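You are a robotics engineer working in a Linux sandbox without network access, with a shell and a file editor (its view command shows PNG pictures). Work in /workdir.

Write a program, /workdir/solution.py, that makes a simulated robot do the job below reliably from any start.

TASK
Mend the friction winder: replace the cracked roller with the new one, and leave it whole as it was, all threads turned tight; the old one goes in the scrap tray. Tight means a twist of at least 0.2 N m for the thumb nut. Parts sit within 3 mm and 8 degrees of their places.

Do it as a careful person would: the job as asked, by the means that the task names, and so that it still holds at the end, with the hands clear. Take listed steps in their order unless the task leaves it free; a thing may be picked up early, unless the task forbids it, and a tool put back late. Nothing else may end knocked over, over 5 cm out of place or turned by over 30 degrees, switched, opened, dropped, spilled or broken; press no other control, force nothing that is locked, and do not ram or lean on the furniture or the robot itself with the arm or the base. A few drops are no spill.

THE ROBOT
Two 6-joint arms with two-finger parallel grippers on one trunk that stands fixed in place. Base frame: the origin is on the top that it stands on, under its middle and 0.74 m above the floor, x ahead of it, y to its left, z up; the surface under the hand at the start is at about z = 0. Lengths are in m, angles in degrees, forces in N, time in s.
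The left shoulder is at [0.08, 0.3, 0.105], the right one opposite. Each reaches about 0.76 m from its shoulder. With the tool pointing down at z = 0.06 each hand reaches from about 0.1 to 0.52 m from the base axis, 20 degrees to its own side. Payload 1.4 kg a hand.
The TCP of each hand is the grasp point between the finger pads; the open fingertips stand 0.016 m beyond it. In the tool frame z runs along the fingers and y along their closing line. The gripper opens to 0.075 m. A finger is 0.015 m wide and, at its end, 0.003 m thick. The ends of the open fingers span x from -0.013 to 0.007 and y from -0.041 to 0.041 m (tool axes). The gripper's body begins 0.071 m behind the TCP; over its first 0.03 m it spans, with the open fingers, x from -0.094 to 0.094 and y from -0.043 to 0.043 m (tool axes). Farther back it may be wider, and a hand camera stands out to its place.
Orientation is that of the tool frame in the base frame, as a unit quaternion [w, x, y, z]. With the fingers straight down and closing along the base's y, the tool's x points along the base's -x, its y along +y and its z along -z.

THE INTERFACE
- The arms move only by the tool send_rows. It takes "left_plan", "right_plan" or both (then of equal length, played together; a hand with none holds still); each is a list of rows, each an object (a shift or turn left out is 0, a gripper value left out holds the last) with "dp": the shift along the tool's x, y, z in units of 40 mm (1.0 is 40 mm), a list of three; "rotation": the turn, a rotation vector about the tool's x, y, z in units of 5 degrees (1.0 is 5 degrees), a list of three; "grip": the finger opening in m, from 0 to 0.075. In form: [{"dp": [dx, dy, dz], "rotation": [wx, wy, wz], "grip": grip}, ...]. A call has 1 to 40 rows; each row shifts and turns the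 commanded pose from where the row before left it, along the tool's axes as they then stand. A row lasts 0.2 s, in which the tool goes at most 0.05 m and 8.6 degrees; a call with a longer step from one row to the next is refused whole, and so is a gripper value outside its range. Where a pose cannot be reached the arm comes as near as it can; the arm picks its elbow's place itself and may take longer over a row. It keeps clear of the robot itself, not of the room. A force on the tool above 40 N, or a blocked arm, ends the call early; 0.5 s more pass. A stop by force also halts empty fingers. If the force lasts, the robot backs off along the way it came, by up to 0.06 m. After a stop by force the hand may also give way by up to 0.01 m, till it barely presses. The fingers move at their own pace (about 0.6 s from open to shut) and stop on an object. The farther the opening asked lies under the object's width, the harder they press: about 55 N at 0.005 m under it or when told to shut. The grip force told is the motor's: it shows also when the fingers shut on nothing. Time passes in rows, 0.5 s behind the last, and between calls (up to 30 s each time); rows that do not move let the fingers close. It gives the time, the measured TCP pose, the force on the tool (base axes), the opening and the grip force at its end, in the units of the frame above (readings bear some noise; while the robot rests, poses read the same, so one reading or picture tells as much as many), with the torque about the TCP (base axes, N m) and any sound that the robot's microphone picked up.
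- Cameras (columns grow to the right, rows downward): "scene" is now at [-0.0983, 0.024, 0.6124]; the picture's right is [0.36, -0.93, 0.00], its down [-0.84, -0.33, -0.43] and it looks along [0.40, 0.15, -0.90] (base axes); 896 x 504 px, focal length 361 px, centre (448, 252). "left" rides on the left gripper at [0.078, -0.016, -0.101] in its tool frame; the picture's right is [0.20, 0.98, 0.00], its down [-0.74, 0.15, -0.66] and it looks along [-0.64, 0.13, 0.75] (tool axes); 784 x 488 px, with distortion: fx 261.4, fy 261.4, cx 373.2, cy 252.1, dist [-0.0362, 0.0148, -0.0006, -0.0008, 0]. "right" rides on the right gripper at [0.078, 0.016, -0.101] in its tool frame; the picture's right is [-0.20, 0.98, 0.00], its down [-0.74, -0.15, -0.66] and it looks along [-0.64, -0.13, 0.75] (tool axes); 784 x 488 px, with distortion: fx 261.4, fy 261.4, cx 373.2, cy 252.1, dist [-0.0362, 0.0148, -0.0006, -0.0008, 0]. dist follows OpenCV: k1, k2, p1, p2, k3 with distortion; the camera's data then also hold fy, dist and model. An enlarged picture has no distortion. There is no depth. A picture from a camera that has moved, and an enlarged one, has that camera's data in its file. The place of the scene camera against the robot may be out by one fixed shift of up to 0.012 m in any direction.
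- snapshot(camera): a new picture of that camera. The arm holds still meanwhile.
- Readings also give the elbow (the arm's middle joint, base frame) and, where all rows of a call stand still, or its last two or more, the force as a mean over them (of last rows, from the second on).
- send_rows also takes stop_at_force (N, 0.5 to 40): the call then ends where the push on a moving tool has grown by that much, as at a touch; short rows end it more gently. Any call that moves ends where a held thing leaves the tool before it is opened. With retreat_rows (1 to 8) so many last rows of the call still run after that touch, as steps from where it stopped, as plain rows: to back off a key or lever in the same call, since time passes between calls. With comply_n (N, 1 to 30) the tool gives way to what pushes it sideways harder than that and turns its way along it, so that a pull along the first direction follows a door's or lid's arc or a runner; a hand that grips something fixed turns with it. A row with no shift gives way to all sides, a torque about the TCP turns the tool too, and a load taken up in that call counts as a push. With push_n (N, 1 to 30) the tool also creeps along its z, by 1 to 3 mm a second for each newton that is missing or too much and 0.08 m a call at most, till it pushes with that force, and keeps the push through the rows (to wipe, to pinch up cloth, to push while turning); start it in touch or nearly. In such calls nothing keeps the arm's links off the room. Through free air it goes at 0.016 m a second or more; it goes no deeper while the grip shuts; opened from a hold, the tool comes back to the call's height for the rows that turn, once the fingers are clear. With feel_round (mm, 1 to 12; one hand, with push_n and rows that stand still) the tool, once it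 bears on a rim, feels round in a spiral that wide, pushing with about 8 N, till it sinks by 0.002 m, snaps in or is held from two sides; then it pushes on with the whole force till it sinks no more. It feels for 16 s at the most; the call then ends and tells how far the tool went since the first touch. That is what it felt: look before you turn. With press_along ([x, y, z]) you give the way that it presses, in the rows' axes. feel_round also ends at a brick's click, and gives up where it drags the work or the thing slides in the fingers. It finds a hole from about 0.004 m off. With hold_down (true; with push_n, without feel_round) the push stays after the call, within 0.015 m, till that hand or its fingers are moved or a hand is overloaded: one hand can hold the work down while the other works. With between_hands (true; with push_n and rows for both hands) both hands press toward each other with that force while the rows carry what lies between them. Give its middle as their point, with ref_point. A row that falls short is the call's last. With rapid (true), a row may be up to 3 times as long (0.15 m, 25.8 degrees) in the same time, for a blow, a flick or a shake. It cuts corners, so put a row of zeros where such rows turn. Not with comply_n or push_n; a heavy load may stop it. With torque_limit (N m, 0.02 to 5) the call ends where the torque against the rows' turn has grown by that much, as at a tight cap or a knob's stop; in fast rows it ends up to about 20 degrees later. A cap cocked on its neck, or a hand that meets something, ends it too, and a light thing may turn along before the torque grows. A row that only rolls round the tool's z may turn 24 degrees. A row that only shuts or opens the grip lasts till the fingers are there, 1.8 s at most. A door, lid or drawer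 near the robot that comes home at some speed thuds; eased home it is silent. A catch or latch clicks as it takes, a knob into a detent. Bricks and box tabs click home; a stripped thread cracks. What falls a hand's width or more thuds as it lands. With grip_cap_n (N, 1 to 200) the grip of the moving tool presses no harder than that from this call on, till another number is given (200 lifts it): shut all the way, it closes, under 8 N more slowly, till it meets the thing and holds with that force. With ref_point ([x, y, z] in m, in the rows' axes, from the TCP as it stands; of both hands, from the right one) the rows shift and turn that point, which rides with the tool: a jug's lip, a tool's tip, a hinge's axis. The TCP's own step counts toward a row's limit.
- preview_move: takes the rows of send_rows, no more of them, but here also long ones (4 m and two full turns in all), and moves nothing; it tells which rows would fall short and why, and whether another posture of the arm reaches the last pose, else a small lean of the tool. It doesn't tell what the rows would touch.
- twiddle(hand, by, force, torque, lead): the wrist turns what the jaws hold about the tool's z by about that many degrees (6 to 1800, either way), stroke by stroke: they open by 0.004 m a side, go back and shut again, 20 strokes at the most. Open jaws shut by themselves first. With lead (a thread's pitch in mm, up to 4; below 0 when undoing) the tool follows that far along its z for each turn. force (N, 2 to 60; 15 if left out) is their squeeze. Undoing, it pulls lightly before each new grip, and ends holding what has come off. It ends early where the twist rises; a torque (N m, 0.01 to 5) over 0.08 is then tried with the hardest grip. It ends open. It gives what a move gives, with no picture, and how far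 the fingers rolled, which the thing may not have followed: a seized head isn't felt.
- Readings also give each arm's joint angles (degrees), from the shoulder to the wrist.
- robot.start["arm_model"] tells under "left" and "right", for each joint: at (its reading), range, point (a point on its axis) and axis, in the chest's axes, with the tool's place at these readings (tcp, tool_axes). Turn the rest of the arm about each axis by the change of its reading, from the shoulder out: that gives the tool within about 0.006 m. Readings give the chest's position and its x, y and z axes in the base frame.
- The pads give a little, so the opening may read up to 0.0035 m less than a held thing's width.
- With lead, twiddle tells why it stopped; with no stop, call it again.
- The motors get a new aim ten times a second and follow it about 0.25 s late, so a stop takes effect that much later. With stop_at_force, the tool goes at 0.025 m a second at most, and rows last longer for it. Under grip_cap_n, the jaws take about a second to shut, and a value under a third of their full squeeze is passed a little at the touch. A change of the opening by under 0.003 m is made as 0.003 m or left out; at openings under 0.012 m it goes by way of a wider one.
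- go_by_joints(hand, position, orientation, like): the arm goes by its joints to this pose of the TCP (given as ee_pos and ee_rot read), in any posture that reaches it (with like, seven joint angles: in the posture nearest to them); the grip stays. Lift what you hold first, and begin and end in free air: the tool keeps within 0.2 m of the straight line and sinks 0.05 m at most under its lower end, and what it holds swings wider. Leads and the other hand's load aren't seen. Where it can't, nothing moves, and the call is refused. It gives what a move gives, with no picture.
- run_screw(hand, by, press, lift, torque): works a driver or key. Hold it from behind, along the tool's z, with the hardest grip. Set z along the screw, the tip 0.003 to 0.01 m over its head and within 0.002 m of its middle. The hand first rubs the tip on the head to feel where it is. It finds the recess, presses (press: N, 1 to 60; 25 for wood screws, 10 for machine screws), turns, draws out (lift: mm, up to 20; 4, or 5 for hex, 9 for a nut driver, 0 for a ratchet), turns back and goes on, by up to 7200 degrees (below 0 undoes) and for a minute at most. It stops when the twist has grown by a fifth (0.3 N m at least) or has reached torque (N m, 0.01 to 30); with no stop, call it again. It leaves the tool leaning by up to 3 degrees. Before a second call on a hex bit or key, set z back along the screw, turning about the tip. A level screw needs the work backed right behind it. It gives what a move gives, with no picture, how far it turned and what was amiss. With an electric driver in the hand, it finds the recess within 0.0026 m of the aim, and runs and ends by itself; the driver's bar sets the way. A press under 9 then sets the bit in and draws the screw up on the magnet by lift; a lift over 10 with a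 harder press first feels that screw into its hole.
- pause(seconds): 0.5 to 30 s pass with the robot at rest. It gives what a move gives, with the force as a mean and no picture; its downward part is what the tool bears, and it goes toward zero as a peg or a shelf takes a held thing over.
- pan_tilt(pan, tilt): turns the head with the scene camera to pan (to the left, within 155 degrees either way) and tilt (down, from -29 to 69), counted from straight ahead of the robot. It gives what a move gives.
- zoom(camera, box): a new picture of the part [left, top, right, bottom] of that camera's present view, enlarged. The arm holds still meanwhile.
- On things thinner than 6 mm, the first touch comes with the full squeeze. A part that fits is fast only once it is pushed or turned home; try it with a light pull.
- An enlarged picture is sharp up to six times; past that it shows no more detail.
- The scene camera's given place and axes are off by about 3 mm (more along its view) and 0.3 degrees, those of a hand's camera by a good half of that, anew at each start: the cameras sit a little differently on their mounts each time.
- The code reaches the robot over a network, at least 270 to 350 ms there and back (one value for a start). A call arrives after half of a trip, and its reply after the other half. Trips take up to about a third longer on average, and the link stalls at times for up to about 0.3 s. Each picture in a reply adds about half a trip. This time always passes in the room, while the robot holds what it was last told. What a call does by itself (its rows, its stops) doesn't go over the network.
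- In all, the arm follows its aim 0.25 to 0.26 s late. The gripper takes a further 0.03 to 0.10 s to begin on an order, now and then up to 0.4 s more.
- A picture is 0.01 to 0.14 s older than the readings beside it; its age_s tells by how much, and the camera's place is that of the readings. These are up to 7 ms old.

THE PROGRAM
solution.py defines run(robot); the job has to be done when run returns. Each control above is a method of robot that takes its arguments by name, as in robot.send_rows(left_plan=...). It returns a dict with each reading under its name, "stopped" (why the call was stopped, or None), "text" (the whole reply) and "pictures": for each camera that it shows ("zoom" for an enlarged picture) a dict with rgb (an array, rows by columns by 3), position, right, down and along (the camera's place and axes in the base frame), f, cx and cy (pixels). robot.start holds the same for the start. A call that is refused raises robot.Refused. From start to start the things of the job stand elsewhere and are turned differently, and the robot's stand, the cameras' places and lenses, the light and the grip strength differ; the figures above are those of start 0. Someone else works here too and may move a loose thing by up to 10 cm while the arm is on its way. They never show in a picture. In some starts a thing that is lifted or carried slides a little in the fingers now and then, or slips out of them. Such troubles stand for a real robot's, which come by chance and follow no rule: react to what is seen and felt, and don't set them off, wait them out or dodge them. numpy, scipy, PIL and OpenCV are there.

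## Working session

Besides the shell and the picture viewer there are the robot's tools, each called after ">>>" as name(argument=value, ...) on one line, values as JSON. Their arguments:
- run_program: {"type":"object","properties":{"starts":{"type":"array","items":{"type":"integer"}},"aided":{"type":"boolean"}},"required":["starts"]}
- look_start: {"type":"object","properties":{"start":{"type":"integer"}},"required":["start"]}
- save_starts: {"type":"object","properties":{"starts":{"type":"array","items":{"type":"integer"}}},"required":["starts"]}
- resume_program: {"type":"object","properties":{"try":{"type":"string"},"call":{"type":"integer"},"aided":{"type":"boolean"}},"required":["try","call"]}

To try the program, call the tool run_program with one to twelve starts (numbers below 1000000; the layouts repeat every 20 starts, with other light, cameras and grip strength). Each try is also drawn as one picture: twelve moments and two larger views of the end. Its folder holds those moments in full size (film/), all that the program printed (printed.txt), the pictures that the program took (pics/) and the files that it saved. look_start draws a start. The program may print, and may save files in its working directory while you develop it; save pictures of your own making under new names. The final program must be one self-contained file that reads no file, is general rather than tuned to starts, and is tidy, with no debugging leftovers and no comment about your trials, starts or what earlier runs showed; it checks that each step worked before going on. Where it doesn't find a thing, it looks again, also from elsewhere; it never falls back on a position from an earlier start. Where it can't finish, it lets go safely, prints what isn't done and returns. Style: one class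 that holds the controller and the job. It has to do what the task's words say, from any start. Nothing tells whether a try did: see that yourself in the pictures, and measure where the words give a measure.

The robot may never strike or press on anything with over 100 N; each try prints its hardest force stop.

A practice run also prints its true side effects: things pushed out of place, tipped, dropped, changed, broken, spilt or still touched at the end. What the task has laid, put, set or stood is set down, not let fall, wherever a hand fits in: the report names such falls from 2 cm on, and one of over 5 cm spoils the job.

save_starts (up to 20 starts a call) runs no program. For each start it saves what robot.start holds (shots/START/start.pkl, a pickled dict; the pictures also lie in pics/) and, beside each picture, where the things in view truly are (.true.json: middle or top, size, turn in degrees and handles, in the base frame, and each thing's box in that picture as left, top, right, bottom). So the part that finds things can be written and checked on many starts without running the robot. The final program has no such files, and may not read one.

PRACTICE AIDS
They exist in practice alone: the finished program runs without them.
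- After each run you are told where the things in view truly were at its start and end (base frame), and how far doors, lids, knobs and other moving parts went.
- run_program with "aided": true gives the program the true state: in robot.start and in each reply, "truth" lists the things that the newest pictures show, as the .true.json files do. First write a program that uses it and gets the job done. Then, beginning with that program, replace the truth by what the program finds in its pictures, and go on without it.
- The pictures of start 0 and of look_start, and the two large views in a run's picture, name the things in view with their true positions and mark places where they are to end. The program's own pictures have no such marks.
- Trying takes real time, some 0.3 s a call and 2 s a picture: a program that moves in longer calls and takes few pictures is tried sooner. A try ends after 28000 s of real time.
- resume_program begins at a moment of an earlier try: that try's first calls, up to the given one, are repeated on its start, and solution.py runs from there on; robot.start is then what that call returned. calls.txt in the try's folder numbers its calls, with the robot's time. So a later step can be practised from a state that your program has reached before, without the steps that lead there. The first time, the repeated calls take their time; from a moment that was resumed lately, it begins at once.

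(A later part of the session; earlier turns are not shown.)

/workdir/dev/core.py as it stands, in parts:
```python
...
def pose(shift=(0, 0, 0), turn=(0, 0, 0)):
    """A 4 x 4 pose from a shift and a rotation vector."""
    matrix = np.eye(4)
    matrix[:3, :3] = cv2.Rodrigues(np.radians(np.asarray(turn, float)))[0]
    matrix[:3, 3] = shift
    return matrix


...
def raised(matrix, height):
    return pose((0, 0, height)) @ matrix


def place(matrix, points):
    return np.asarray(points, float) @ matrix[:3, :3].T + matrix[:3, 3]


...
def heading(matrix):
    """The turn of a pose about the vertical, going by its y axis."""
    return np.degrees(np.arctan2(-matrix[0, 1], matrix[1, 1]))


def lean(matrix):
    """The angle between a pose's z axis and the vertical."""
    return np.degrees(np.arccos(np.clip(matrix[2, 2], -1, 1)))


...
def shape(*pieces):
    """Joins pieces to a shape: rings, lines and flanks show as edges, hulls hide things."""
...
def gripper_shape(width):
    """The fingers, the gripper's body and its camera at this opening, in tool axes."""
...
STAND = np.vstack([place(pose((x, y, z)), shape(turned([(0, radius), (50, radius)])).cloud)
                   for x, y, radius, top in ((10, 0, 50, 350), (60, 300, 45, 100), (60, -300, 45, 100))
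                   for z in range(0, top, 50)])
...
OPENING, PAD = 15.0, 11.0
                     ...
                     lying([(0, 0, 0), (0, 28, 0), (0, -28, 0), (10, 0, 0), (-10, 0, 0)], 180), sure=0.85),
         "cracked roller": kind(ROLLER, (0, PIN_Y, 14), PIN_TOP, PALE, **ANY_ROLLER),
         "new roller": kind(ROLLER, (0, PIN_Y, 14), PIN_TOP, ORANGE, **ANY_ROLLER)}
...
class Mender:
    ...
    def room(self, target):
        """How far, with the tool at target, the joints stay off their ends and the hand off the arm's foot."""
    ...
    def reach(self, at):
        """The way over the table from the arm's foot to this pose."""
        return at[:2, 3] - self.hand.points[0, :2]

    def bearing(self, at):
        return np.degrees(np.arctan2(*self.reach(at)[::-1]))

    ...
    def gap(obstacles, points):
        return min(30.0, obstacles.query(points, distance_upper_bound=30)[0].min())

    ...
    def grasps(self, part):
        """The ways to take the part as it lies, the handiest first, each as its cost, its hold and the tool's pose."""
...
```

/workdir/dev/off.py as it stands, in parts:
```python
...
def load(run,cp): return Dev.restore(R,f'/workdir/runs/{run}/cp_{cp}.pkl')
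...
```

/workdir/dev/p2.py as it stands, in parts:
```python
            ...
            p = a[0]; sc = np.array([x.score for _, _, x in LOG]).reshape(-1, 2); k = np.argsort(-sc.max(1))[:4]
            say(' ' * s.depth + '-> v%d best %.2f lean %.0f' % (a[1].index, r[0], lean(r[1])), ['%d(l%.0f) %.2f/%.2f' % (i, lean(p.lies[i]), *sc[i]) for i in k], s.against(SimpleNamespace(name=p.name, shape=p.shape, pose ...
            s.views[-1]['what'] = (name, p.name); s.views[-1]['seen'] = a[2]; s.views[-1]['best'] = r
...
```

```bash
cd /workdir; sed -n 92,125p runs/027_start0/log.txt | cut -c1-420; echo ......; sed -n 48,70p runs/027_start3/log.txt | cut -c1-420; echo ......; sed -n 48,60p runs/027_start7/log.txt | cut -c1-420; echo .....; sed -n 48,66p runs/027_start11/log.txt | cut -c1-420
```

```text
      . 76 t134 n6 [-63.5 -49.  150.3] y-60.2 l7.4 lag [ 0.  0.  0.  0. -0.  0.] Fz -0 Tz 0.01 w36.7 ['left hand out of reach, approached as far as the arm can: row 3 (row 3: joint 4 at its end (1 is at the shoulder); short by 0.002 m and 5.0 degrees)']
INJECT cone [195.  93. 150.]
      . 77 t135 n3 [-50.5 -46.9 150. ] y-60.2 l7.2 lag [ 1.3 -0.6  0.3  0.1  0.1  0. ] Fz -2 Tz 0.03 w50.8 
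      . 78 t137 n3 [-50.6 -47.1 150. ] y-60.4 l7.1 lag [ 1.4 -0.5  0.3  0.2  0.1  0.1] Fz -1 Tz 0.02 w50.8 
      . 79 t138 n2 [-49.7 -46.8 150. ] y-60.4 l7.5 lag [0. 0. 0. 0. 0. 0.] Fz -0 Tz -0.01 w0.0 ['left hand out of reach, approached as far as the arm can: row 1 (row 1: joint 4 at its end (1 is at the shoulder); short by 0.016 m and 0.0 degrees)']
MISHAP the cone has left the fingers
recover
      . 80 t139 n4 [-49.7 -46.8 150. ] y-60.4 l7.5 lag [0. 0. 0. 0. 0. 0.] Fz -1 Tz 0.03 w0.0 ['left hand out of reach, approached as far as the arm can: row 1 (row 1: joint 4 at its end (1 is at the shoulder); short by 0.009 m and 0.0 degrees)']
      . 81 t142 n11 [  1.   60.6 169.9] y-16.8 l0.4 lag [-0.9 -0.6  0.1  0.3  0.2  0.4] Fz 0 Tz -0.02 w50.0 
 take_bearings True a v24 0.87 n1649 [ 0.7  0.8  0.2  0.   0.2 -0.2] 
fetch cone
 seek cone
      . 83 t146 n9 [-89.7   4.1 190.5] y-54.0 l9.6 lag [ 0.4  0.5 -0.5 -0.3 -0.3 -0.6] Fz 1 Tz -0.02 w75.1 
  take_bearings True a v25 0.82 n1629 [-0.7 -0.3  0.1  0.1 -0.2  0.3] 
  spot cone
      . 86 t150 n10 [-167.7   42.7  130.9] y-75.4 l0.5 lag [-0.3 -0.7 -1.3  0.4 -0.1  0. ] Fz 2 Tz 0.02 w75.1 
   take_bearings True a v27 0.74 n1039 [-0.1 -0.5 -0.1 -0.2  0.2 -0.4] 
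   identify cone
   -> v29 merit 1.45 score 0.98 ['8(l103) 0.98/0.98', '9(l103) 0.98/0.98', '10(l103) 0.98/0.98', '6(l103) 0.15/0.47'] est [-176.7   17.9   24.5] lean 103.2 err [ 0.3  0.9 -0.5] true tilt 103 8s
 reach_for cone
      . 90 t164 n17 [-182.4    5.3   93. ] y-136.2 l25.1 lag [-0.8 -0.2  1.   0.1  0.4  0.5] Fz -1 Tz -0.05 w52.1 
  take_bearings True a v30 0.81 n638 [ 0.9  1.   2.1 -0.3  0.7 -0.3] 
  locate cone True s v31 0.97 n176 [-1.1  0.   3.  -0.2  0.2 -0.1] est [-177.8   18.    27.5] lean 102.9 err [-0.8  1.   2.5] true tilt 103
      . 93 t168 n6 [-184.8    6.8   66.2] y-133.4 l36.1 lag [ 0.  0.  0.  0. -0. -0.] Fz 0 Tz -0.02 w52.1 ["left hand out of reach, approached as far as the arm can: row 5 (row 5: the arm would meet the robot's body; short by 0.012 m and 4.0 degrees)"]
MISHAP the left hand was held up: out of reach
recover
      . 94 t170 n4 [-185.     5.1  111.2] y-136.9 l17.0 lag [ 0.2  1.6  0.1 -0.2 -0.7 -0.1] Fz 1 Tz -0.03 w52.1 
      . 95 t177 n31 [ -0.9  61.  170.1] y-16.5 l0.4 lag [ 1.  -1.  -0.2  0.1  0.4  0.1] Fz -2 Tz -0.03 w48.9 
 take_bearings True a v32 0.86 n1648 [ 0.7 -0.5 -1.4  0.4  0.   0.1] 
fetch cone
 reach_for cone
      . 97 t184 n31 [-189.4   11.   123.9] y-139.5 l29.1 lag [ 0.  0.  0.  0.  0. -0.] Fz 1 Tz -0.02 w52.1 ["left hand out of reach, approached as far as the arm can: row 30 (row 30: the arm would meet the robot's body; short by 0.005 m and 2.0 degrees)"]
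MISHAP the left hand was held up: out of reach
recover
......
  take_bearings True a v11 0.87 n1577 [-0.6  0.1  0.  -0.1 -0.1  0.1] 
  spot cone
      . 41 t76 n9 [-114.2   26.1  130.6] y-73.1 l0.7 lag [-1.8 -0.5 -0.8  0.5  0.5  0.2] Fz 2 Tz -0.08 w74.8 
   take_bearings True a v13 0.81 n1387 [-0.2 -0.1 -0.1 -0.1  0.1  0. ] 
   identify cone
   -> v15 merit 1.41 score 0.95 ['9(l103) 0.95/0.95', '8(l103) 0.95/0.95', '7(l103) 0.95/0.95', '10(l103) 0.22/0.46'] est [-138.7   13.7   24.8] lean 104.1 err [ 0.3 -0.3 -0.2] true tilt 104 10s
 reach_for cone
      . 45 t92 n20 [-154.    10.9   95.3] y-162.0 l44.3 lag [ 0.8  1.5 -0.3 -0.1 -0.8 -0.2] Fz 3 Tz -0.01 w52.0 
  take_bearings True a v16 0.79 n977 [ 0.1  1.5  0.2 -0.5  0.3  0. ] 
  locate cone True s v17 0.96 n162 [-0.6  0.3  1.6 -0.1  0.1  0. ] est [-139.4   14.    26.4] lean 104.0 err [-0.4  0.   1.4] true tilt 104
      . 48 t95 n6 [-154.6   13.6   68.1] y-162.8 l45.2 lag [ 0.  0.  0.  0. -0.  0.] Fz 2 Tz 0.18 w52.0 ["left hand out of reach, approached as far as the arm can: row 4 (row 4: the arm would meet the robot's body; short by 0.006 m and 0.0 degrees)"]
MISHAP the left hand was held up: out of reach
recover
      . 49 t96 n4 [-153.    14.8  111. ] y-163.1 l45.5 lag [-1.5 -1.1  2.  -0.5  0.4 -0. ] Fz -2 Tz -0.04 w52.0 
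      . 50 t104 n33 [ -1.9  60.6 169.8] y-24.8 l4.8 lag [ 1.8 -0.7  0.1 -0.2 -0.1  0.5] Fz -1 Tz -0.03 w48.8 
 take_bearings True a v18 0.89 n1643 [ 0.2 -0.1 -0.2  0.3  0.1 -0.4] 
park cone
 reach_for cone
      . 52 t112 n30 [-152.3   10.5   98.4] y-161.6 l44.9 lag [-1.4  2.2 -1.9  0.6 -0.3 -0.7] Fz -0 Tz 0.06 w52.0 
  take_bearings True a v19 0.79 n998 [-0.1  1.1 -0.1 -0.2 -0.   0.2] 
  locate cone True s v20 0.96 n161 [ 0.  -0.  -0.1  0.  -0.   0. ] est [-139.3   14.    26.3] lean 104.0 err [-0.3  0.   1.3] true tilt 104
      . 55 t115 n6 [-153.4   12.5   67.6] y-162.3 l44.8 lag [0. 0. 0. 0. 0. 0.] Fz 3 Tz 0.03 w52.0 ["left hand out of reach, approached as far as the arm can: row 4 (row 4: the arm would meet the robot's body; short by 0.004 m and 0.0 degrees)"]
MISHAP the left hand was held up: out of reach
......
  take_bearings True a v11 0.84 n1642 [-1.3 -1.  -0.5  0.2 -0.2  0.3] 
  spot cone
      . 41 t77 n9 [-85.2  67.4 130. ] y-40.2 l0.6 lag [ 0.2 -1.3 -0.5  0.5 -0.   0.6] Fz 2 Tz 0.00 w75.0 
   take_bearings True a v13 0.83 n1207 [ 0.8  0.2 -0.1 -0.3  0.2 -0.1] 
   identify cone
   -> v15 merit 1.41 score 0.95 ['7(l103) 0.95/0.56', '9(l103) 0.95/0.94', '8(l103) 0.94/0.95', '4(l103) 0.45/0.49'] est [-133.    69.1   24.8] lean 104.5 err [ 1.   0.1 -0.2] true tilt 104 15s
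 reach_for cone
      . 45 t94 n25 [-143.9   58.9  106.8] y-145.2 l35.5 lag [ 0.  0.  0. -0.  0. -0.] Fz 1 Tz -0.03 w51.8 ["left hand out of reach, approached as far as the arm can: row 24 (row 24: the arm would meet the robot's body; short by 0.005 m and 3.0 degrees)"]
MISHAP the left hand was held up: out of reach
recover
      . 46 t96 n5 [-142.1   59.4  150.2] y-146.4 l21.4 lag [-2.2 -0.5  1.5 -0.3 -0.4 -0.5] Fz 1 Tz -0.06 w51.8 
      . 47 t102 n25 [ -1.6  59.  171. ] y-17.5 l0.2 lag [ 1.4  1.1 -1.1  0.1  0.2  0.5] Fz 1 Tz -0.05 w49.0 
 take_bearings True a v16 0.87 n1647 [-0.2  0.   0.4  0.3 -0.  -0.2] 
.....
  spot cone
      . 40 t76 n7 [-136.5  -59.3  172.8] y-73.1 l0.2 lag [-0.1 -1.1 -3.2  0.2 -0.   0.4] Fz -4 Tz -0.02 w75.0 
   take_bearings True a v13 0.88 n1436 [-0.2  0.5 -0.4  0.1 -0.  -0.1] 
   identify cone
   -> v15 merit 1.44 score 0.98 ['8(l103) 0.98/0.98', '9(l103) 0.98/0.98', '10(l103) 0.98/0.98', '4(l103) 0.23/0.35'] est [-118.7 -143.    25.3] lean 104.1 err [ 0.3 -0.   0.3] true tilt 104 14s
 reach_for cone
      . 44 t95 n28 [-123.9 -140.5   91.9] y32.2 l36.5 lag [ 0.4 -0.9  3.5 -0.3  0.2 -0. ] Fz 1 Tz 0.02 w52.0 
  take_bearings False a v16 0.83 n213 [-0.7 -1.4  1.2  0.2  0.1 -0.1] 
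  locate cone True s v17 0.86 n156 [ 0.7 -2.  -0.6 -0.   0.   0. ] est [-118.  -145.    24.7] lean 104.1 err [ 1.  -2.  -0.3] true tilt 104
      . 47 t98 n6 [-121.1 -148.5   48.4] y32.3 l38.6 lag [-1.6  4.6 -9.1  1.8  0.4  0.6] Fz 3 Tz -0.01 w52.2 
      . 48 t100 n5 [-122.6 -152.6   47. ] y32.4 l40.4 lag [ -0.    8.4 -16.1   3.7   0.7   1. ] Fz 8 Tz 0.08 w51.8 
MISHAP the left hand was held up: it met something
recover
      . 49 t102 n7 [-124.3 -150.    91.6] y32.3 l40.3 lag [ 1.6 -2.6  0.6 -0.2 -0.5  0.4] Fz -2 Tz -0.05 w52.1 
      . 50 t107 n20 [ -2.   57.3 172.4] y-14.0 l0.9 lag [ 2.5  2.9 -2.7  0.4  0.8 -0.5] Fz 2 Tz 0.02 w49.1 
 take_bearings True a v18 0.93 n1642 [ 0.7  1.   0.2 -0.1  0.3 -0.2] 
park cone
MISHAP the hand can't get at the cone
recover
```

```bash
cd /workdir; cat dev/off.py dev/o3.py dev/ed.py; ls runs/027_start0 | grep -v '^v[0-9]'; ls dev
```

```text
from core import *
class R: start={}; Refused=Exception
def load(run,cp): return Dev.restore(R,f'/workdir/runs/{run}/cp_{cp}.pkl')
def views(run): return pickle.load(open(f'/workdir/runs/{run}/views.pkl','rb'))
def view_of(run,V,i):
    d=V[i]; rgb=cv2.imread(f'/workdir/runs/{run}/v{i:03d}.png')[:,:,::-1]
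    v=SimpleNamespace(**d); v.rgb=rgb; v.maps={}; v.smooth=cv2.GaussianBlur(rgb.astype(np.float32),(0,0),0.8)
    v.gripper=[] if d['camera']=='scene' else [SimpleNamespace(shape=gripper_shape(round(d['width'])),pose=d['tool'],margin=-0.8)]
    return v
import sys; sys.path.insert(0,'dev')
from off import *
m=load('026_start3','cal'); V=views('026_start3'); p=m.parts['cone']; p.pose=V[-1]['parts']['cone'][1]; p.state='loose'
print(m.reach(p.pose), m.bearing(p.pose))
t=time.time(); g=m.choose_grasp(p,()); tool=p.pose@g
print('%.1fs'%(time.time()-t),'tilt',180-lean(g),'tool lean',180-lean(tool),'head',heading(tool),tool[:3,3],m.angles_for(tool))
for h in (0,15,30,45,60,90,130):
    l=m.lifted(tool,tool[2,3]+h); print(h,'%.1f'%m.room(raised(tool,h)),offset(raised(tool,h),l).round(0))
def sub(path, old, new):
    path='/workdir/src/'+path; s=open(path).read(); assert s.count(old)==1,(path,old,s.count(old)); open(path,'w').write(s.replace(old,new))
def between(path, a, b, new):
    path='/workdir/src/'+path; s=open(path).read(); i=s.index(a); j=s.index(b,i) if b else len(s); open(path,'w').write(s[:i]+new+s[j:])
calls.txt
cp_bar.pkl
cp_cal.pkl
cp_cone-end_nut.pkl
cp_cone.pkl
cp_crank-end_nut.pkl
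cp_crank.pkl
cp_fail_cone-end_nut.pkl
cp_fail_cone.pkl
film
film.png
log.txt
pics
printed.txt
solution.py
views.pkl
c1.py
core.py
e1.py
e2.py
e3.py
ed.py
ev.py
fitdims.py
kin.py
kin5.pkl
lib0.py
lint.py
mk.sh
o1.py
o2.py
o3.py
off.py
p1.py
p2.py
p3.py
s1.py
s2.py
s3.py
sheet.py
sum.py
t1.py
t2.py
t3.py
t4.py
t5.py
t6.py
u1.py
u2.py
u3.py
u4.py
u5.py
u6.py
u7.py
u8.py
u9.py
vis0.py
x1.py
x2.py
x3.py
x4.py
x5.py
x6.py
x7.py
y1.py
y2.py
y3.py
y4.py
y5.py
y6.py
z1.py
z2.py
```

```bash
cd /workdir; grep -l preview dev/*.py; cat dev/p1.py | head -60; grep -h -i "preview\|would fall\|posture" runs/*/printed.txt runs/*/log.txt 2>/dev/null | cut -c1-400 | head -8
```

```text
dev/y2.py
import sys; sys.path.insert(0,'dev')
from ed import *
# ---- geometry
sub('a_geom.py','from itertools import islice, product','from itertools import islice, pairwise, product')
between('a_geom.py','def on_level(','def in_picture(','')
sub('a_geom.py','''def heading(matrix):''','''def swing(start, end):
    """The rotation vector of the shortest turn from one direction to another."""
    axis = np.cross(start, end)
    return axis / (norm(axis) + 1e-9) * np.degrees(np.arctan2(norm(axis), np.dot(start, end)))


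def heading(matrix):''')
sub('a_geom.py','''    maps = edge_maps(view, blur)

''','''    if blur not in view.maps:
        view.maps[blur] = edge_maps(view, blur)
    maps = view.maps[blur]

''')
sub('a_geom.py','''(0.8 * most + 1)))



def tints''','''(0.8 * most + 1)))


def tints''')
sub('a_geom.py','for low, high in zip(profile, profile[1:])','for low, high in pairwise(profile)')
sub('a_geom.py','''corners=np.vstack(joined["hulls"]), **joined)''','''corners=corners, middle=(corners.min(0) + corners.max(0)) / 2,
                           span=np.ptp(corners, axis=0).max(), **joined)''')
sub('a_geom.py','''    return SimpleNamespace(planes=''','''    corners = np.vstack(joined["hulls"])
    return SimpleNamespace(planes=''')
sub('a_geom.py','''def wrapped(angle, period=360.0):
    return (angle + period / 2) % period - period / 2''','''def wrapped(angle):
    return (angle + 180) % 360 - 180''')
# ---- parts
between('b_parts.py','NUT = shape','TRAY = shape','''NUT = shape(turned([(0, 9), (5.7, 9), (5.7, 12.6), (14.8, 12.6), (16, 11.8)],
                   rings=[(0, 3.25), (0, 9), (5.7, 12.6), (16, 11.8), (16, 3.25)]))
CONE = shape(turned([(0, 34), (3.8, 34), (3.8, 20), (71, 18), (74, 15)], rings=[(0, 34), (3.8, 34), (74, 15)]))
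CRANK = shape(turned([(0, 13), (25, 13)], rings=[(0, 13), (25, 12.9)]),
              block((-6.8, 6.8), (11, 40), (18, 24.6), [24.6]),
              turned([(24.6, 6.9), (50, 6.9), (53, 4)], 34, rings=[(50, 6.9), (53, 4)]))
ROLLER = shape(turned([(0, 16), (2, 18), (20, 18), (22, 16)],
                      rings=[(0, 4.25), (0, 7), (2, 18), (20, 18), (22, 7), (22, 4.25)]))
''')
between('b_parts.py','def resting(',None,'''def hold(contact, width, spins=range(0, 360, 15), tilt=0, rest=(0, 0, 0)):
    """A way to take a part: with the fingertips at contact, where it is width wide.

    The hand looks along one of the spins, best with this tilt, and sets the part down turned by rest.
    """
    return SimpleNamespace(contact=contact, width=width, spins=spins, tilt=tilt, rest=pose(turn=rest))


def lying(turns, step=30):
    """The ways in which a part may lie: turned by one of the turns, and then about the vertical."""
    return [upright((0, 0, 0), yaw) @ pose(turn=turn) for turn in turns for yaw in range(0, 360, step)]


def kind(form, seat, peg=0.0, colour=None, holds=(), lies=(), sure=0.6, slant=36):
    """What is known of a part.
110 25 0 0 room 29 "left hand would fall short: row 1 (row 1: the arm would meet the robot's body; short by 0.062 m and 9.0 degrees; no clear posture reaches the last pose from here; it does with the tool turned by [19.0, 23.0, 0.0] degrees about the base axes)"
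110 25 0 20 room 19 "left hand would fall short: row 1 (row 1: the arm would meet the robot's body; short by 0.083 m and 15.0 degrees; no clear posture reaches the last pose from here)"
110 25 0 -15 room 26 "left hand would fall short: row 1 (row 1: the arm would meet the robot's body; short by 0.037 m and 6.0 degrees; no clear posture reaches the last pose from here; it does with the tool turned by [10.0, 11.0, 0.0] degrees about the base axes)"
110 25 50 20 room 21 "left hand would fall short: row 1 (row 1: the arm would meet the robot's body; short by 0.026 m and 5.0 degrees; no clear posture reaches the last pose from here; it does with the tool turned by [-5.0, 30.0, 0.0] degrees about the base axes)"
110 25 -50 0 room 27 "left hand would fall short: row 1 (row 1: the arm would meet the robot's body; short by 0.038 m and 16.0 degrees; no clear posture reaches the last pose from here)"
110 25 90 0 room 24 "left hand would fall short: row 1 (row 1: the arm would meet the robot's body; short by 0.044 m and 16.0 degrees; no clear posture reaches the last pose from here; it does with the tool turned by [-3.0, 30.0, 0.0] degrees about the base axes)"
110 25 -90 0 room 24 "left hand would fall short: row 1 (row 1: the arm would meet the robot's body; short by 0.046 m and 31.0 degrees; no clear posture reaches the last pose from here)"
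110 60 0 0 room 21 "left hand would fall short: row 1 (row 1: the arm would meet the robot's body; short by 0.032 m and 6.0 degrees; no clear posture reaches the last pose from here; it does with the tool turned by [-3.0, 30.0, 0.0] degrees about the base axes)"
```

```bash
cd /workdir; ls runs | tr '\n' ' '; echo; grep -l "left the fingers" runs/0{1,2}*/log.txt | tr '\n' ' '; echo; for r in runs/02[0-4]*; do grep -H -B3 "has left the fingers" $r/log.txt | cut -c1-300; done
```

```text
002_start0 003_start0 004_start0 005_start0 006_start0 007_start0 008_start0 009_start0 010_start0 011_start0 012_start0 013_start0 013_start3 014_start3 015_start0 016_start0 017_start1 017_start11 017_start14 017_start16 017_start2 017_start7 018_start16 019_start0 019_start16 020_start0 020_start16 021_start0 022_start0 023_start20 023_start21 023_start23 023_start24 023_start26 023_start28 023_start30 023_start33 023_start34 023_start35 023_start36 023_start39 024_start41 024_start42 024_start43 024_start44 024_start45 024_start47 024_start49 024_start50 024_start54 024_start55 024_start56 024_start58 025_start0 025_start3 026_start0 026_start3 027_start0 027_start11 027_start3 027_start7 
runs/023_start21/log.txt runs/024_start50/log.txt runs/026_start0/log.txt runs/026_start3/log.txt runs/027_start0/log.txt runs/027_start11/log.txt runs/027_start3/log.txt runs/027_start7/log.txt 
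runs/023_start21/log.txt-  take_bearings True a v51 0.96 n490 [ 0.2  0.5 -0.3  0.5  0.1 -0.1] 
runs/023_start21/log.txt- check_grasp  a v52 0.95 n306 [-0.3 -0.2  0.  -0.2 -0.1  0.1] est [-0.9  1.3 75.3] lean 0.8 err [-1.  -0.7  0.3] true tilt 1
runs/023_start21/log.txt-      . 302 t579 n27 [ 5.5 -9.7 99.9] y-66.7 l0.5 lag [ 0.  0.  0. -0.  0.  0.] Fz 0 Tz 0.00 w0.0 ['stopped in row 5 (left hand): the held thing left the tool; the commanded pose is now the measured one']
runs/023_start21/log.txt:MISHAP the bar has left the fingers
runs/024_start50/log.txt-  take_bearings True a v46 0.89 n953 [-0.6 -0.3 -0.5 -0.  -0.  -0.3] 
runs/024_start50/log.txt- check_grasp  a v47 0.75 n79 [-0.7  0.  -0.1 -0.2  0.2  0. ] 
runs/024_start50/log.txt-      . 285 t545 n8 [   2.9 -149.    94.7] y24.1 l0.9 lag [0. 0. 0. 0. 0. 0.] Fz 0 Tz -0.03 w0.0 ['stopped in row 5 (left hand): the held thing left the tool; the commanded pose is now the measured one']
runs/024_start50/log.txt:MISHAP the cone-end nut has left the fingers
```

```bash
cd /workdir; grep -n -A45 "has left the fingers" runs/024_start50/log.txt | cut -c1-260 | head -120; cat dev/y2.py; cat runs/024_*/printed.txt | cut -c1-200 | head -40
```

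```text
319:MISHAP the cone-end nut has left the fingers
320-recover
321-      . 286 t547 n4 [   1.9 -148.9  137. ] y24.0 l0.7 lag [ 1.  -0.1  2.7 -0.2 -0.   0.1] Fz -4 Tz 0.00 w0.0 
322-      . 287 t551 n17 [  1.7  59.8 173. ] y-5.0 l5.1 lag [-1.9  0.2 -3.   0.1  0.1 -0.3] Fz 0 Tz 0.06 w49.7 
323- take_bearings True a v48 0.94 n1410 [ 0.   0.5 -0.   0.   0.1  0. ] 
324-park cone-end nut
325- seek cone-end nut
326-      . 289 t554 n10 [  7.5 174.2 175. ] y15.0 l5.2 lag [-1.5 -0.6  0.1 -0.1  0.2  0.2] Fz 2 Tz 0.07 w74.6 
327-  take_bearings True a v49 0.95 n699 [ 0.   0.3 -0.4 -0.1 -0.1 -0. ] 
328-  spot cone-end nut False 
329-  spot cone-end nut False s v52 0.49 n83 [-3.9  4.2 -0.7 -0.5 -0.4  0.4] 
330-      . 294 t561 n14 [-28.1  -9.4 176.4] y-34.6 l5.2 lag [ 2.4 -0.2 -1.4  0.3 -0.  -0.2] Fz 0 Tz -0.02 w74.6 
331-  take_bearings True a v53 0.92 n1391 [ 0.3 -1.   0.3  0.1  0.1  0.2] 
332-  spot cone-end nut False s v55 0.49 n107 [-0.6  7.1  5.5 -0.9  1.5 -5. ] 
333-  spot cone-end nut False s v57 0.49 n83 [-3.8  4.4 -0.8 -0.5 -0.6 -2.8] 
334-      . 300 t567 n11 [-127.7  -90.6  174.3] y-70.0 l5.0 lag [-2.6  0.2  0.7  0.  -0.1  0.1] Fz 1 Tz 0.03 w74.6 
335-  take_bearings True a v58 0.90 n1137 [-0.5 -0.3  0.7 -0.1 -0.  -0. ] 
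336-  spot cone-end nut False 
337-  spot cone-end nut False 
338-      . 304 t575 n26 [-54.  271.1 174.9] y44.9 l5.0 lag [ 2.8  1.   0.1 -0.1 -0.2  0.3] Fz -0 Tz 0.01 w74.6 
339-  take_bearings False a v61 0.75 n35 [-0.3  0.4  0.2 -0.2 -0.1 -0.1] 
340-  spot cone-end nut False 
341-  spot cone-end nut False s v64 0.49 n83 [ -3.9   4.7  -0.5  -0.4  -0.5 -10. ] 
342-MISHAP the cone-end nut wasn't found
343-recover
344-      . 309 t579 n4 [-53.6 271.1 219.5] y45.3 l19.8 lag [-0.3 -0.   0.4  0.1 -0.2 -0.3] Fz -2 Tz -0.02 w74.6 
345-      . 310 t584 n17 [ -1.1  60.9 171.9] y-5.5 l5.8 lag [ 0.9 -0.8 -1.7  0.1  0.8  0.2] Fz -0 Tz -0.02 w49.7 
346- take_bearings True a v65 0.93 n1411 [ 0.2  1.4 -0.6 -0.1  0.1 -0.1] 
347-park cone-end nut
348- seek cone-end nut
349-      . 312 t587 n10 [  5.4 172.7 173.6] y15.3 l4.8 lag [ 0.7  0.9  1.4 -0.3 -0.3 -0.1] Fz -1 Tz 0.06 w74.6 
350-  take_bearings True a v66 0.96 n717 [-0.2 -0.1 -0.2 -0.1 -0.1 -0.1] 
351-  spot cone-end nut False 
352-  spot cone-end nut False s v69 0.46 n83 [-4.   4.2 -0.9 -0.6 -0.3 -5.5] 
353-      . 317 t594 n14 [-23.9  -8.4 176.1] y-34.5 l4.6 lag [-1.7 -1.1 -1.1 -0.1 -0.5 -0.3] Fz -1 Tz -0.05 w74.6 
354-  take_bearings True a v70 0.93 n1396 [ 0.3 -1.   0.2  0.2  0.1  0.2] 
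355-  spot cone-end nut True s v72 0.55 n108 [-0.3  7.   5.7 -1.1  1.5  4.9] 
356- reach_for cone-end nut
357-      . 321 t600 n18 [   6.1 -185.6   53.3] y-91.0 l21.7 lag [-3.8  1.4 -3.1  0.1  0.3 -0.2] Fz 3 Tz 0.06 w39.6 
358-  take_bearings False a v73 0.95 n133 [-1.2  0.3  0.7 -0.1 -0.1  0.1] 
359-  locate cone-end nut False s v74 0.25 n106 [ 3.7 -0.5 -1.5  0.3 -0.6  0.2] 
360-MISHAP the cone-end nut isn't where it was
361-recover
362-      . 324 t604 n4 [   3.4 -182.8   92.2] y-91.3 l21.2 lag [ 2.7 -2.8  6.  -0.4 -0.3  0.3] Fz -3 Tz -0.01 w39.6 
363-      . 325 t608 n20 [  1.9  58.2 171.1] y-5.7 l5.5 lag [-2.1  1.8 -1.   0.4  0.4  0.4] Fz 1 Tz 0.02 w49.7 
364- take_bearings True a v75 0.94 n1410 [-0.3  1.1 -0.1 -0.1 -0.  -0.2] 
def run(robot):
    m=Dev(robot); h=m.hand
    m.move(m.lifted(m.true_pose(),170)); m.move(downward((280,230,170),-15))
    out=[]; g=np.random.default_rng(int(1000*robot.start['left_ee_pos'][0]*1000))
    while len(out)<420:
        if len(out)%4: r=g.uniform(95,195); b=g.uniform(-80,60)
        else: r=g.uniform(190,340); b=g.uniform(-95,-65)
        z=g.uniform(15,170); rel=g.uniform(-112,112); pitch=g.uniform(-25,35)
        t=downward((60+r*np.cos(np.radians(b)),300+r*np.sin(np.radians(b)),z),b+rel,pitch)
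        if m.room(t)<3: continue
        st=twist(inv(h.command)@t)
        rep=robot.preview_move(left_plan=[{"dp":(st[:3]/40).tolist(),"rotation":(st[3:]/5).tolist()}])
        out.append((t,m.angles_for(t),(r,b,z,rel,pitch),rep['text']))
    pickle.dump(out,open('prev.pkl','wb'))
self.move(*best[1], target, stride=30.0, grip=grip)
    ~~~~~~~~~^^^^^^^^^^^^^^^^^^^^^^^^^^^^^^^^^^^^^^^^^^
  File "solution.py", line 566, in move
    raise RuntimeError(f"the {self.hand.name} hand was held up: {stopped or 'it met something'}")
RuntimeError: the left hand was held up: out of reach

self.move(*best[1], target, stride=30.0, grip=grip)
    ~~~~~~~~~^^^^^^^^^^^^^^^^^^^^^^^^^^^^^^^^^^^^^^^^^^
  File "solution.py", line 566, in move
    raise RuntimeError(f"the {self.hand.name} hand was held up: {stopped or 'it met something'}")
RuntimeError: the left hand was held up: out of reach

Mishap: the left hand was held up: it met something.
Mishap: the left hand was held up: it met something.
Mishap: the cone-end nut has left the fingers.
Mishap: the cone-end nut wasn't found.
Mishap: the cone-end nut isn't where it was.
Mishap: the cone-end nut isn't where it was.
Mishap: the cone-end nut isn't where it was.
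Mishap: the cone-end nut isn't where it was.
       ~~~~^^^
  File "solution.py", line 1308, in body
    m.persist(step,m.parts[n]); m.checkpoint('%02d'%i)
    ~~~~~~~~~^^^^^^^^^^^^^^^^^
  File "solution.py", line 1200, in persist
    raise RuntimeError("the same step failed again and again")
RuntimeError: the same step failed again and again

Mishap: the left hand was held up: it met something.
Mishap: the bar doesn't go on.
self.move(*best[1], target, stride=30.0, grip=grip)
    ~~~~~~~~~^^^^^^^^^^^^^^^^^^^^^^^^^^^^^^^^^^^^^^^^^^
  File "solution.py", line 566, in move
    raise RuntimeError(f"the {self.hand.name} hand was held up: {stopped or 'it met something'}")
RuntimeError: the left hand was held up: out of reach
```

```bash
cd /workdir; cat > dev/o4.py <<'E'
import sys; sys.path.insert(0,'dev')
from off import *
for run,name in [('027_start3','crank'),('027_start7','crank'),('027_start7','cone-end nut'),('027_start7','cracked roller'),('027_start11','cone'),('027_start11','crank')]:
    m=load(run,'fail_'+name.replace(' ','_')); p=m.parts[name]
    print('=====',run,name,p.state,p.pose[:3,3].round(0),'lean %.0f'%lean(p.pose),'reach %.0f bearing %.0f'%(norm(m.reach(p.pose)),m.bearing(p.pose)), 'axis',p.pose[:3,2])
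    trees={n:cKDTree(place(q.pose,q.shape.cloud)) for n,q in m.parts.items() if q.state!='lost' and q is not p}; trees['walls']=cKDTree(m.walls); trees['stand']=cKDTree(STAND)
    out=[]
    for cost,hold,g in m.grasps(p):
        tool=p.pose@g; pts=place(tool,gripper_shape(round(hold.width+OPENING)).cloud)
        gaps={n:m.gap(t,pts) for n,t in trees.items()}; k=min(gaps,key=gaps.get)
        r=(m.room(tool),m.room(raised(tool,15)))
        out.append((min(gaps[k]/10,1+(pts[:,2].min()-.5)/3,min(r)/5),'cost %.2f w%.0f head %.0f lean %.0f gap %s %.1f z %.1f room %.1f %.1f'%(cost,hold.width,heading(tool),180-lean(tool),k,gaps[k],pts[:,2].min(),*r)))
    print(len(out))
    for o in sorted(out,key=first)[::-1][:6]: print('%.2f'%o[0],o[1])
E
python3 dev/o4.py
```

```text
===== 027_start3 crank loose [303.  84.  13.] lean 61 reach 325 bearing -42 axis [-0.74 -0.46  0.49]
16
-0.15 cost 1.81 w54 head -163 lean 25 gap base 2.8 z -3.0 room 6.3 3.4
-0.22 cost 1.80 w54 head 17 lean 25 gap base 15.5 z -3.1 room 2.4 -0.6
-0.38 cost 1.56 w54 head -163 lean 30 gap base 0.8 z -3.6 room 11.6 8.6
-0.47 cost 2.11 w54 head -163 lean 25 gap base 6.8 z -2.7 room 0.6 -2.3
-0.52 cost 1.55 w54 head 17 lean 30 gap base 15.1 z -4.1 room 7.5 4.5
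-0.54 cost 1.36 w54 head -163 lean 36 gap bar 0.4 z -4.1 room 16.5 13.5
===== 027_start7 crank loose [369. 175.   8.] lean 34 reach 333 bearing -22 axis [0.55 0.08 0.83]
9
-4.10 cost 2.01 w25 head -171 lean 41 gap wheel 0.4 z 12.5 room -20.4 -20.5
-4.23 cost 1.71 w25 head -171 lean 31 gap bar 0.4 z 12.8 room -21.1 -21.1
-4.60 cost 1.46 w25 head -171 lean 21 gap wheel 3.1 z 13.2 room -23.0 -23.0
-5.15 cost 1.26 w25 head -171 lean 11 gap wheel 14.1 z 13.9 room -25.7 -25.7
-5.80 cost 0.13 w25 head -171 lean 2 gap walls 18.4 z 14.7 room -29.0 -29.0
-6.54 cost 0.04 w25 head -171 lean 9 gap walls 0.2 z 13.9 room -32.6 -32.7
===== 027_start7 cone-end nut loose [256. -18.  11.] lean 90 reach 374 bearing -58 axis [ 1.   -0.08 -0.01]
82
0.07 cost 2.37 w24 head -4 lean 25 gap scrap tray 0.7 z -1.1 room 26.4 23.5
0.07 cost 5.01 w24 head 176 lean 30 gap scrap tray 0.7 z 4.2 room 5.9 5.8
0.07 cost 5.01 w24 head -5 lean 33 gap scrap tray 0.7 z -2.3 room 34.5 31.5
0.05 cost 3.78 w24 head -5 lean 18 gap scrap tray 0.5 z -0.7 room 19.6 16.6
0.05 cost 3.26 w24 head -4 lean 15 gap scrap tray 0.5 z 0.4 room 47.3 44.1
0.05 cost 2.78 w24 head -4 lean 18 gap bar 0.5 z -0.4 room 37.4 34.4
===== 027_start7 cracked roller loose [328. -19.  20.] lean 90 reach 416 bearing -50 axis [-0.98 -0.19 -0.01]
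82
0.16 cost 3.26 w35 head 11 lean 30 gap scrap tray 1.6 z 1.5 room 61.2 63.2
0.13 cost 2.79 w35 head -169 lean 32 gap base 1.3 z 0.8 room 8.3 8.2
0.13 cost 2.37 w35 head 11 lean 36 gap scrap tray 1.3 z -0.3 room 48.7 50.7
0.11 cost 3.78 w35 head 11 lean 18 gap scrap tray 1.1 z 7.0 room 38.5 35.4
0.11 cost 2.78 w35 head 11 lean 32 gap scrap tray 1.1 z 0.6 room 54.3 56.3
0.10 cost 5.70 w35 head 11 lean 42 gap scrap tray 1.0 z 5.6 room 4.2 1.4
===== 027_start11 cone loose [174.  26.  34.] lean 104 reach 297 bearing -67 axis [-0.73 -0.63 -0.24]
88
0.15 cost 5.71 w37 head 33 lean 37 gap scrap tray 1.5 z 2.8 room 29.4 29.6
0.15 cost 5.70 w37 head -147 lean 37 gap scrap tray 1.5 z 2.3 room 31.0 33.5
0.14 cost 4.37 w37 head 33 lean 29 gap stand 1.4 z 4.1 room 16.9 17.0
0.13 cost 3.26 w37 head 33 lean 33 gap stand 1.3 z 2.8 room 1.0 1.0
0.11 cost 3.78 w37 head -147 lean 30 gap stand 1.1 z 3.9 room 44.9 47.1
0.11 cost 5.01 w37 head 33 lean 32 gap stand 1.1 z 3.4 room 23.5 23.5
===== 027_start11 crank loose [226. 246.  60.] lean 155 reach 174 bearing -18 axis [ 0.39 -0.14 -0.91]
25
0.17 cost 7.36 w54 head -118 lean 41 gap bar 1.7 z 13.6 room 26.6 26.6
0.14 cost 8.22 w54 head -118 lean 33 gap crank-end nut 1.4 z 14.0 room 22.5 22.3
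0.14 cost 10.11 w54 head -118 lean 25 gap bar 1.4 z 15.2 room 15.5 15.8
0.11 cost 9.14 w54 head -118 lean 28 gap bar 1.1 z 14.5 room 18.6 18.5
0.08 cost 9.14 w54 head -118 lean 25 gap crank-end nut 0.8 z 14.8 room 13.7 14.5
0.08 cost 8.22 w54 head 62 lean 33 gap crank-end nut 0.8 z 13.4 room 18.4 19.5
```

```bash
cd /workdir; sed -n 98,157p runs/027_start7/log.txt | cut -c1-200 | grep -v take_bear; echo ......; sed -n 712,750p runs/027_start0/log.txt | cut -c1-200| grep -v take_bear
```

```text
      . 71 t170 n3 [ 0.  27.4 83.2] y-90.1 l15.3 lag [ 0.1  0.1  5.7 -0.3 -0.2  0.1] Fz -2 Tz 0.01 w25.1 
      . 72 t172 n3 [ 0.4 27.2 84.3] y-90.1 l15.2 lag [-0.2  0.3  9.6 -0.2 -0.2 -0. ] Fz -4 Tz -0.03 w25.1 
      . 73 t173 n3 [ 0.4 27.1 84.6] y-90.0 l15.2 lag [-0.2  0.5 14.3 -0.2 -0.3 -0. ] Fz -10 Tz -0.06 w25.1 
      . 74 t174 n3 [-0.  26.4 85.1] y-89.8 l15.2 lag [ 0.3  1.2 19.  -0.2 -1.  -0.3] Fz -17 Tz -0.04 w25.1 
      . 75 t176 n3 [ -1.2  26.8 103.4] y-89.8 l15.2 lag [ 1.3  0.6  5.7 -0.1 -0.9 -0.3] Fz -0 Tz 0.00 w25.1 ['heard: pop']
      . 76 t177 n1 [ -1.5  26.7 102.5] y-89.7 l15.2 lag [ 0.3  0.1  0.9  0.  -0.2 -0.1] Fz -1 Tz 0.01 w25.1 
 check_grasp  a v25 0.72 n174 [-0.5 -0.1 -0.6 -0.1  0.1  0.1] s v25 0.72 n174 [-0.5 -0.2 -0.6 -0.   0.1  0. ] est [  0.6  44.  105.8] lean 0.7 err [-0.2 -1.   0.8] true tilt 1
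      . 79 t180 n2 [ 11.5  30.8 104.2] y-89.2 l11.8 lag [ 0.6 -2.5  2.9 -0.9  0.2 -0.1] Fz 0 Tz 0.07 w25.1 
      . 80 t182 n6 [ 14.6  25.4 117.2] y-77.9 l20.2 lag [0. 0. 0. 0. 0. 0.] Fz -2 Tz -0.02 w25.1 ['left hand out of reach, approached as far as the arm can: row 5 (row 5: joint 4 at its end (1 is at t
INJECT crank [275. 163. 117.]
      . 81 t184 n3 [ 27.7  42.2 117.2] y-77.3 l20.5 lag [ 0.6 -0.2  0.2 -0.5 -0.3 -0.5] Fz -1 Tz 0.06 w39.1 
      . 82 t185 n3 [ 27.8  42.4 117.2] y-77.3 l20.5 lag [ 0.5 -0.4  0.2 -0.5 -0.3 -0.5] Fz 0 Tz 0.02 w39.1 
      . 83 t187 n2 [ 27.5  43.2 118.3] y-77.3 l20.4 lag [ 0.  0.  0.  0. -0.  0.] Fz -1 Tz 0.04 w0.0 ['left hand out of reach, approached as far as the arm can: row 1 (row 1: joint 4 at its end (1 is 
MISHAP the crank has left the fingers
recover
      . 84 t188 n5 [ 27.6  43.1 118.4] y-77.3 l20.4 lag [ 0.  0.  0.  0. -0.  0.] Fz -1 Tz -0.02 w0.0 ['left hand out of reach, approached as far as the arm can: row 1 (row 1: joint 4 at its end (1 is
      . 85 t192 n17 [ -1.8  63.4 176.6] y-17.4 l1.1 lag [ 1.6 -3.5 -6.5 -1.1 -0.2  0.4] Fz 0 Tz 0.00 w50.2 
park crank
 seek crank
      . 87 t195 n4 [-28.2  74.1 190.4] y-26.7 l5.4 lag [-0.5 -0.7 -0.6  0.2  0.4 -0.5] Fz 0 Tz 0.02 w75.0 
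  spot crank
      . 90 t199 n8 [  0.7 127.5 121.8] y-9.9 l0.4 lag [ 0.2  0.8 -0.3  0.4 -0.   0.4] Fz 3 Tz 0.00 w75.0 
   identify crank
   -> v31 merit 0.98 score 0.79 ['12(l90) 0.60/0.79', '23(l90) 0.60/0.79', '13(l90) 0.59/0.79', '22(l90) 0.59/0.59'] est [104.1  69.6  10. ] lean 89.8 err [ 0.9 -0.6 -1. ] true tilt 90 52s
 reach_for crank
      . 94 t234 n12 [102.   69.4  53.6] y24.3 l21.3 lag [-0.1  0.8 -0.8  0.1  0.1 -0. ] Fz -0 Tz 0.05 w67.9 
  locate crank True s v33 0.70 n184 [-1.1  0.8  0.2 -0.8  1.1 -0.3] est [103.   70.4  10.2] lean 91.2 err [-0.3  0.2 -0.8] true tilt 90
      . 97 t238 n4 [101.2  72.   28.5] y24.1 l22.4 lag [-0.3 -0.8 -0.  -0.6 -0.2  0.1] Fz 2 Tz 0.04 w67.9 
      . 98 t239 n3 [99.7 71.  22.2] y23.9 l22.6 lag [ 1.2  0.2 -1.7 -0.2 -0.1  0.2] Fz 3 Tz -0.03 w67.9 
      . 99 t240 n1 [99.9 71.7 22. ] y24.2 l22.9 lag [ 1.1 -0.6 -1.5  0.  -0.2 -0. ] Fz 4 Tz -0.02 w67.9 
      . 100 t241 n1 [100.1  71.3  21.9] y24.2 l22.8 lag [ 0.9 -0.2 -1.4  0.1 -0.1 -0. ] Fz 3 Tz -0.03 w67.9 
      . 101 t242 n1 [100.   70.3  21.4] y24.1 l22.7 lag [ 0.9  0.9 -0.9  0.  -0.1  0.1] Fz 6 Tz -0.12 w67.9 
      . 102 t243 n1 [100.3  72.   21.4] y24.4 l22.9 lag [ 0.7 -0.9 -0.8  0.1 -0.2 -0.1] Fz 4 Tz -0.01 w67.9 
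      . 103 t245 n2 [100.4  71.5  20.9] y24.7 l23.1 lag [ 0.   0.5  0.5  0.3  0.  -0.3] Fz 3 Tz -0.01 w52.7 
      . 104 t247 n2 [102.1  71.2  25.4] y24.5 l22.9 lag [-1.7  0.4 10.4 -0.1  0.2  0.1] Fz -0 Tz -0.01 w52.7 
 check_grasp  a v34 0.75 n160 [ 0.   0.1  0.5  0.5 -1.   0.4] s v34 0.73 n162 [-0.3  0.1  0.7  2.  -2.2  0.8] est [104.1  70.   14.3] lean 90.0 err [-0.1 -1.2  0.3] true tilt 90
      . 106 t254 n25 [118.   42.8  50. ] y-58.7 l45.2 lag [-2.1 -0.6 -1.8  0.2  0.1 -0.7] Fz 0 Tz -0.02 w52.7 
 check_grasp  a v35 0.78 n161 [-0.1  0.   0.1  0.1 -0.2  0. ] est [124.   34.   47.1] lean 23.3 err [ 3.4 -0.9  0.1] true tilt 24
 set_down crank
      . 108 t256 n2 [114.8  41.7  41.7] y-59.3 l45.0 lag [ 1.   0.6 -0.3  0.2  0.1  0.1] Fz 1 Tz -0.08 w52.7 
  lower
      . 109 t258 n3 [115.8  42.6  39.1] y-59.2 l44.9 lag [-0.  -0.3 -1.4  0.1  0.1  0. ] Fz 1 Tz -0.02 w52.7 
      . 110 t259 n2 [115.1  42.4  34.3] y-59.3 l44.8 lag [ 0.7 -0.1 -0.5  0.1 -0.1  0.1] Fz 1 Tz -0.02 w52.7 
      . 111 t261 n2 [116.4  42.7  32.3] y-59.3 l44.8 lag [-0.7 -0.4 -2.5  0.1 -0.1  0.1] Fz 4 Tz 0.00 w52.7 
      . 112 t262 n2 [116.3  41.9  31.9] y-59.3 l45.0 lag [-0.6  0.5 -6.1  0.2 -0.   0.2] Fz 6 Tz -0.02 w52.7 
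      . 113 t263 n2 [116.3  41.6  32.4] y-59.3 l45.1 lag [-0.   0.2 -0.5  0.1 -0.1 -0. ] Fz 0 Tz -0.01 w52.7 
      . 114 t265 n2 [116.3  41.7  31.7] y-59.5 l45.2 lag [-0.   0.1  0.2  0.2  0.   0.2] Fz 0 Tz 0.01 w68.8 
      . 115 t267 n5 [116.4  41.6  80.5] y-59.6 l44.9 lag [-0.1  0.2  3.  -0.1 -0.5  0.1] Fz -2 Tz 0.02 w68.8 
  spot crank
      . 116 t271 n15 [ 79.4  45.  124. ] y-23.1 l0.7 lag [-0.1 -0.1 -2.6  0.6  0.4  0.4] Fz -1 Tz -0.03 w74.7 
   identify crank
   -> v38 merit 1.05 score 0.75 ['36(l140) 0.19/0.82', '47(l140) 0.17/0.82', '37(l140) 0.20/0.76', '6(l34) 0.75/0.75'] est [135.3  42.5  22.7] lean 33.5 err [-0.4  0.9  0.7] true tilt 34 66s
RESULT ok off crank 1
fetch crank
......
      . 589 t1287 n4 [  76.5 -150.7   48. ] y44.9 l44.9 lag [ 1.4 -1.2  5.6 -0.6 -0.9 -0. ] Fz -1 Tz -0.04 w39.7 ['stops so far: 1']
  spot cone-end nut
      . 590 t1292 n22 [  56.5 -127.4  112.4] y-47.4 l1.0 lag [-2.1  1.6 -2.3  0.9 -0.5 -0.9] Fz -2 Tz 0.02 w74.5 ['stops so far: 1']
   identify cone-end nut
   -> v157 merit 1.06 score 0.69 ['11(l58) 0.18/0.71', '23(l90) 0.69/0.71', '12(l58) 0.15/0.70', '22(l90) 0.69/0.70'] est [  66.  -151.    12.2] lean 89.7 err [ 0.6  0.1 -0.8] true tilt 90 19s
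RESULT ok off cone-end nut 1
fetch cone-end nut
 reach_for cone-end nut
      . 594 t1317 n18 [  60.3 -155.7   59.5] y41.8 l40.1 lag [ 0.1 -0.5 -6.9  0.2  0.7  0.5] Fz -0 Tz -0.02 w39.7 ['stops so far: 1']
  locate cone-end nut True s v159 0.53 n105 [-0.8  0.5  0.5  0.1 -0.1  0.5] est [  65.1 -150.6   12.7] lean 89.8 err [-0.2  0.6 -0.3] true tilt 90
      . 597 t1321 n4 [  59.3 -155.5   28.6] y42.8 l39.6 lag [ 0.3 -0.2  0.5  0.3  0.   0. ] Fz 2 Tz 0.01 w39.7 ['stops so far: 1']
      . 598 t1322 n2 [  58.8 -155.4   22.3] y42.8 l39.7 lag [ 0.8 -0.3 -1.1 -0.1 -0.2  0.1] Fz 1 Tz 0.01 w39.7 ['stops so far: 1']
      . 599 t1323 n1 [  59.1 -156.6   20. ] y42.8 l39.9 lag [0.5 0.9 1.1 0.  0.2 0.1] Fz 0 Tz -0.02 w39.7 ['stops so far: 1']
      . 600 t1324 n1 [  60.1 -155.9   19.2] y43.0 l39.9 lag [-0.5  0.2  2.  -0.2 -0.  -0.2] Fz 0 Tz 0.03 w39.7 ['stops so far: 1']
      . 601 t1325 n1 [  60.3 -155.3   19.3] y43.0 l40.0 lag [-0.7 -0.4  1.9 -0.3 -0.1 -0.1] Fz 0 Tz 0.00 w39.7 ['stops so far: 1']
      . 602 t1326 n1 [  58.8 -155.7   19.5] y42.7 l39.9 lag [ 0.8 -0.   1.7 -0.1 -0.   0.1] Fz 1 Tz 0.01 w39.7 ['stops so far: 1']
      . 603 t1328 n2 [  59.1 -154.9   19.2] y42.8 l39.9 lag [-0.3 -0.8  0.3 -0.1 -0.  -0.1] Fz -0 Tz 0.01 w24.3 ['stops so far: 1']
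      . 604 t1329 n2 [  58.8 -154.    30.9] y42.9 l40.0 lag [ 0.3 -0.9  3.3 -0.1 -0.  -0. ] Fz -1 Tz 0.02 w24.3 ['stops so far: 1']
 check_grasp  a v160 0.60 n85 [-0.3 -0.1 -0.7 -0.  -0.  -0. ] s v160 0.64 n77 [ 0.3  0.2  0.7 -0.4  8.8 -0.5] est [  64.  -149.6   24.8] lean 89.8 err [-0.4  0.6  0.8] true tilt 90
 park cone-end nut
  check_grasp  a v161 0.62 n84 [ 0.4 -0.1 -0.4 -0.   0.2  0. ] s v161 0.65 n78 [ 0.7  0.2  1.2 -0.3  8.9 -0.4] est [  63.6 -150.    24.9] lean 89.6 err [-0.8  0.1  0.9] true tilt 90
      . 607 t1337 n18 [  80.5 -163.5   40.1] y44.5 l44.6 lag [-0.1  0.6 -6.6  0.   0.7  0.2] Fz 0 Tz 0.01 w24.3 ['stops so far: 1']
  check_grasp  a v162 0.76 n84 [-0.5  0.1  0.4  0.  -0.4  0. ] est [  77.4 -167.4   32.8] lean 5.6 err [1.4 1.  1.8] true tilt 6
  set_down cone-end nut
      . 609 t1338 n2 [  80.3 -162.9   29.2] y44.8 l45.2 lag [ 0.3 -0.1 -2.2 -0.2  0.1 -0.1] Fz 2 Tz 0.09 w24.3 ['stops so far: 1']
      . 610 t1340 n2 [  80.7 -162.4   29.8] y44.8 l45.7 lag [-0.1 -0.6 -4.8  0.3 -0.1 -0. ] Fz 2 Tz 0.19 w24.3 ['stops so far: 1']
      . 611 t1341 n2 [  80.3 -163.    29.6] y44.5 l45.9 lag [ 0.3 -0.  -4.6  0.4 -0.2  0.2] Fz 5 Tz 0.27 w24.3 ['stops so far: 1']
      . 612 t1342 n2 [  80.4 -163.9   29.3] y44.7 l45.7 lag [ 0.2  0.9 -4.3  0.2 -0.2  0. ] Fz 6 Tz 0.24 w24.3 ['stops so far: 1']
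      . 613 t1344 n2 [  80.8 -163.7   28.9] y44.7 l45.7 lag [-0.2  0.7 -3.9  0.2 -0.2  0. ] Fz 8 Tz 0.34 w24.3 ['stops so far: 1']
      . 614 t1344 n1 [  81.7 -163.9   28.9] y45.2 l45.7 lag [-1.2  1.  -3.9  0.5  0.1 -0.5] Fz 10 Tz -0.10 w24.3 ['stops so far: 1']
   lower
      . 615 t1346 n3 [  80.6 -164.1   28.6] y44.7 l45.7 lag [ 0.   1.1 -3.7  0.5  0.  -0. ] Fz 9 Tz 0.49 w24.3 ['stops so far: 1']
      . 616 t1347 n2 [  80.7 -164.1   28.4] y44.7 l45.7 lag [-0.1  1.1 -7.5  0.4  0.   0.1] Fz 10 Tz 0.36 w24.3 ['stops so far: 1']
MISHAP something lies where the cone-end nut was to go
recover
      . 617 t1350 n7 [  79.5 -163.4   68.7] y44.7 l46.0 lag [ 1.3 -0.7  4.7  0.2 -0.4 -0. ] Fz -2 Tz -0.03 w24.3 ['stops so far: 1']
      . 618 t1354 n20 [  1.8  57.6 173.1] y-16.1 l0.5 lag [-1.8  2.4 -3.   0.5  0.2 -0.2] Fz 2 Tz 0.00 w24.3 ['stops so far: 1']
```

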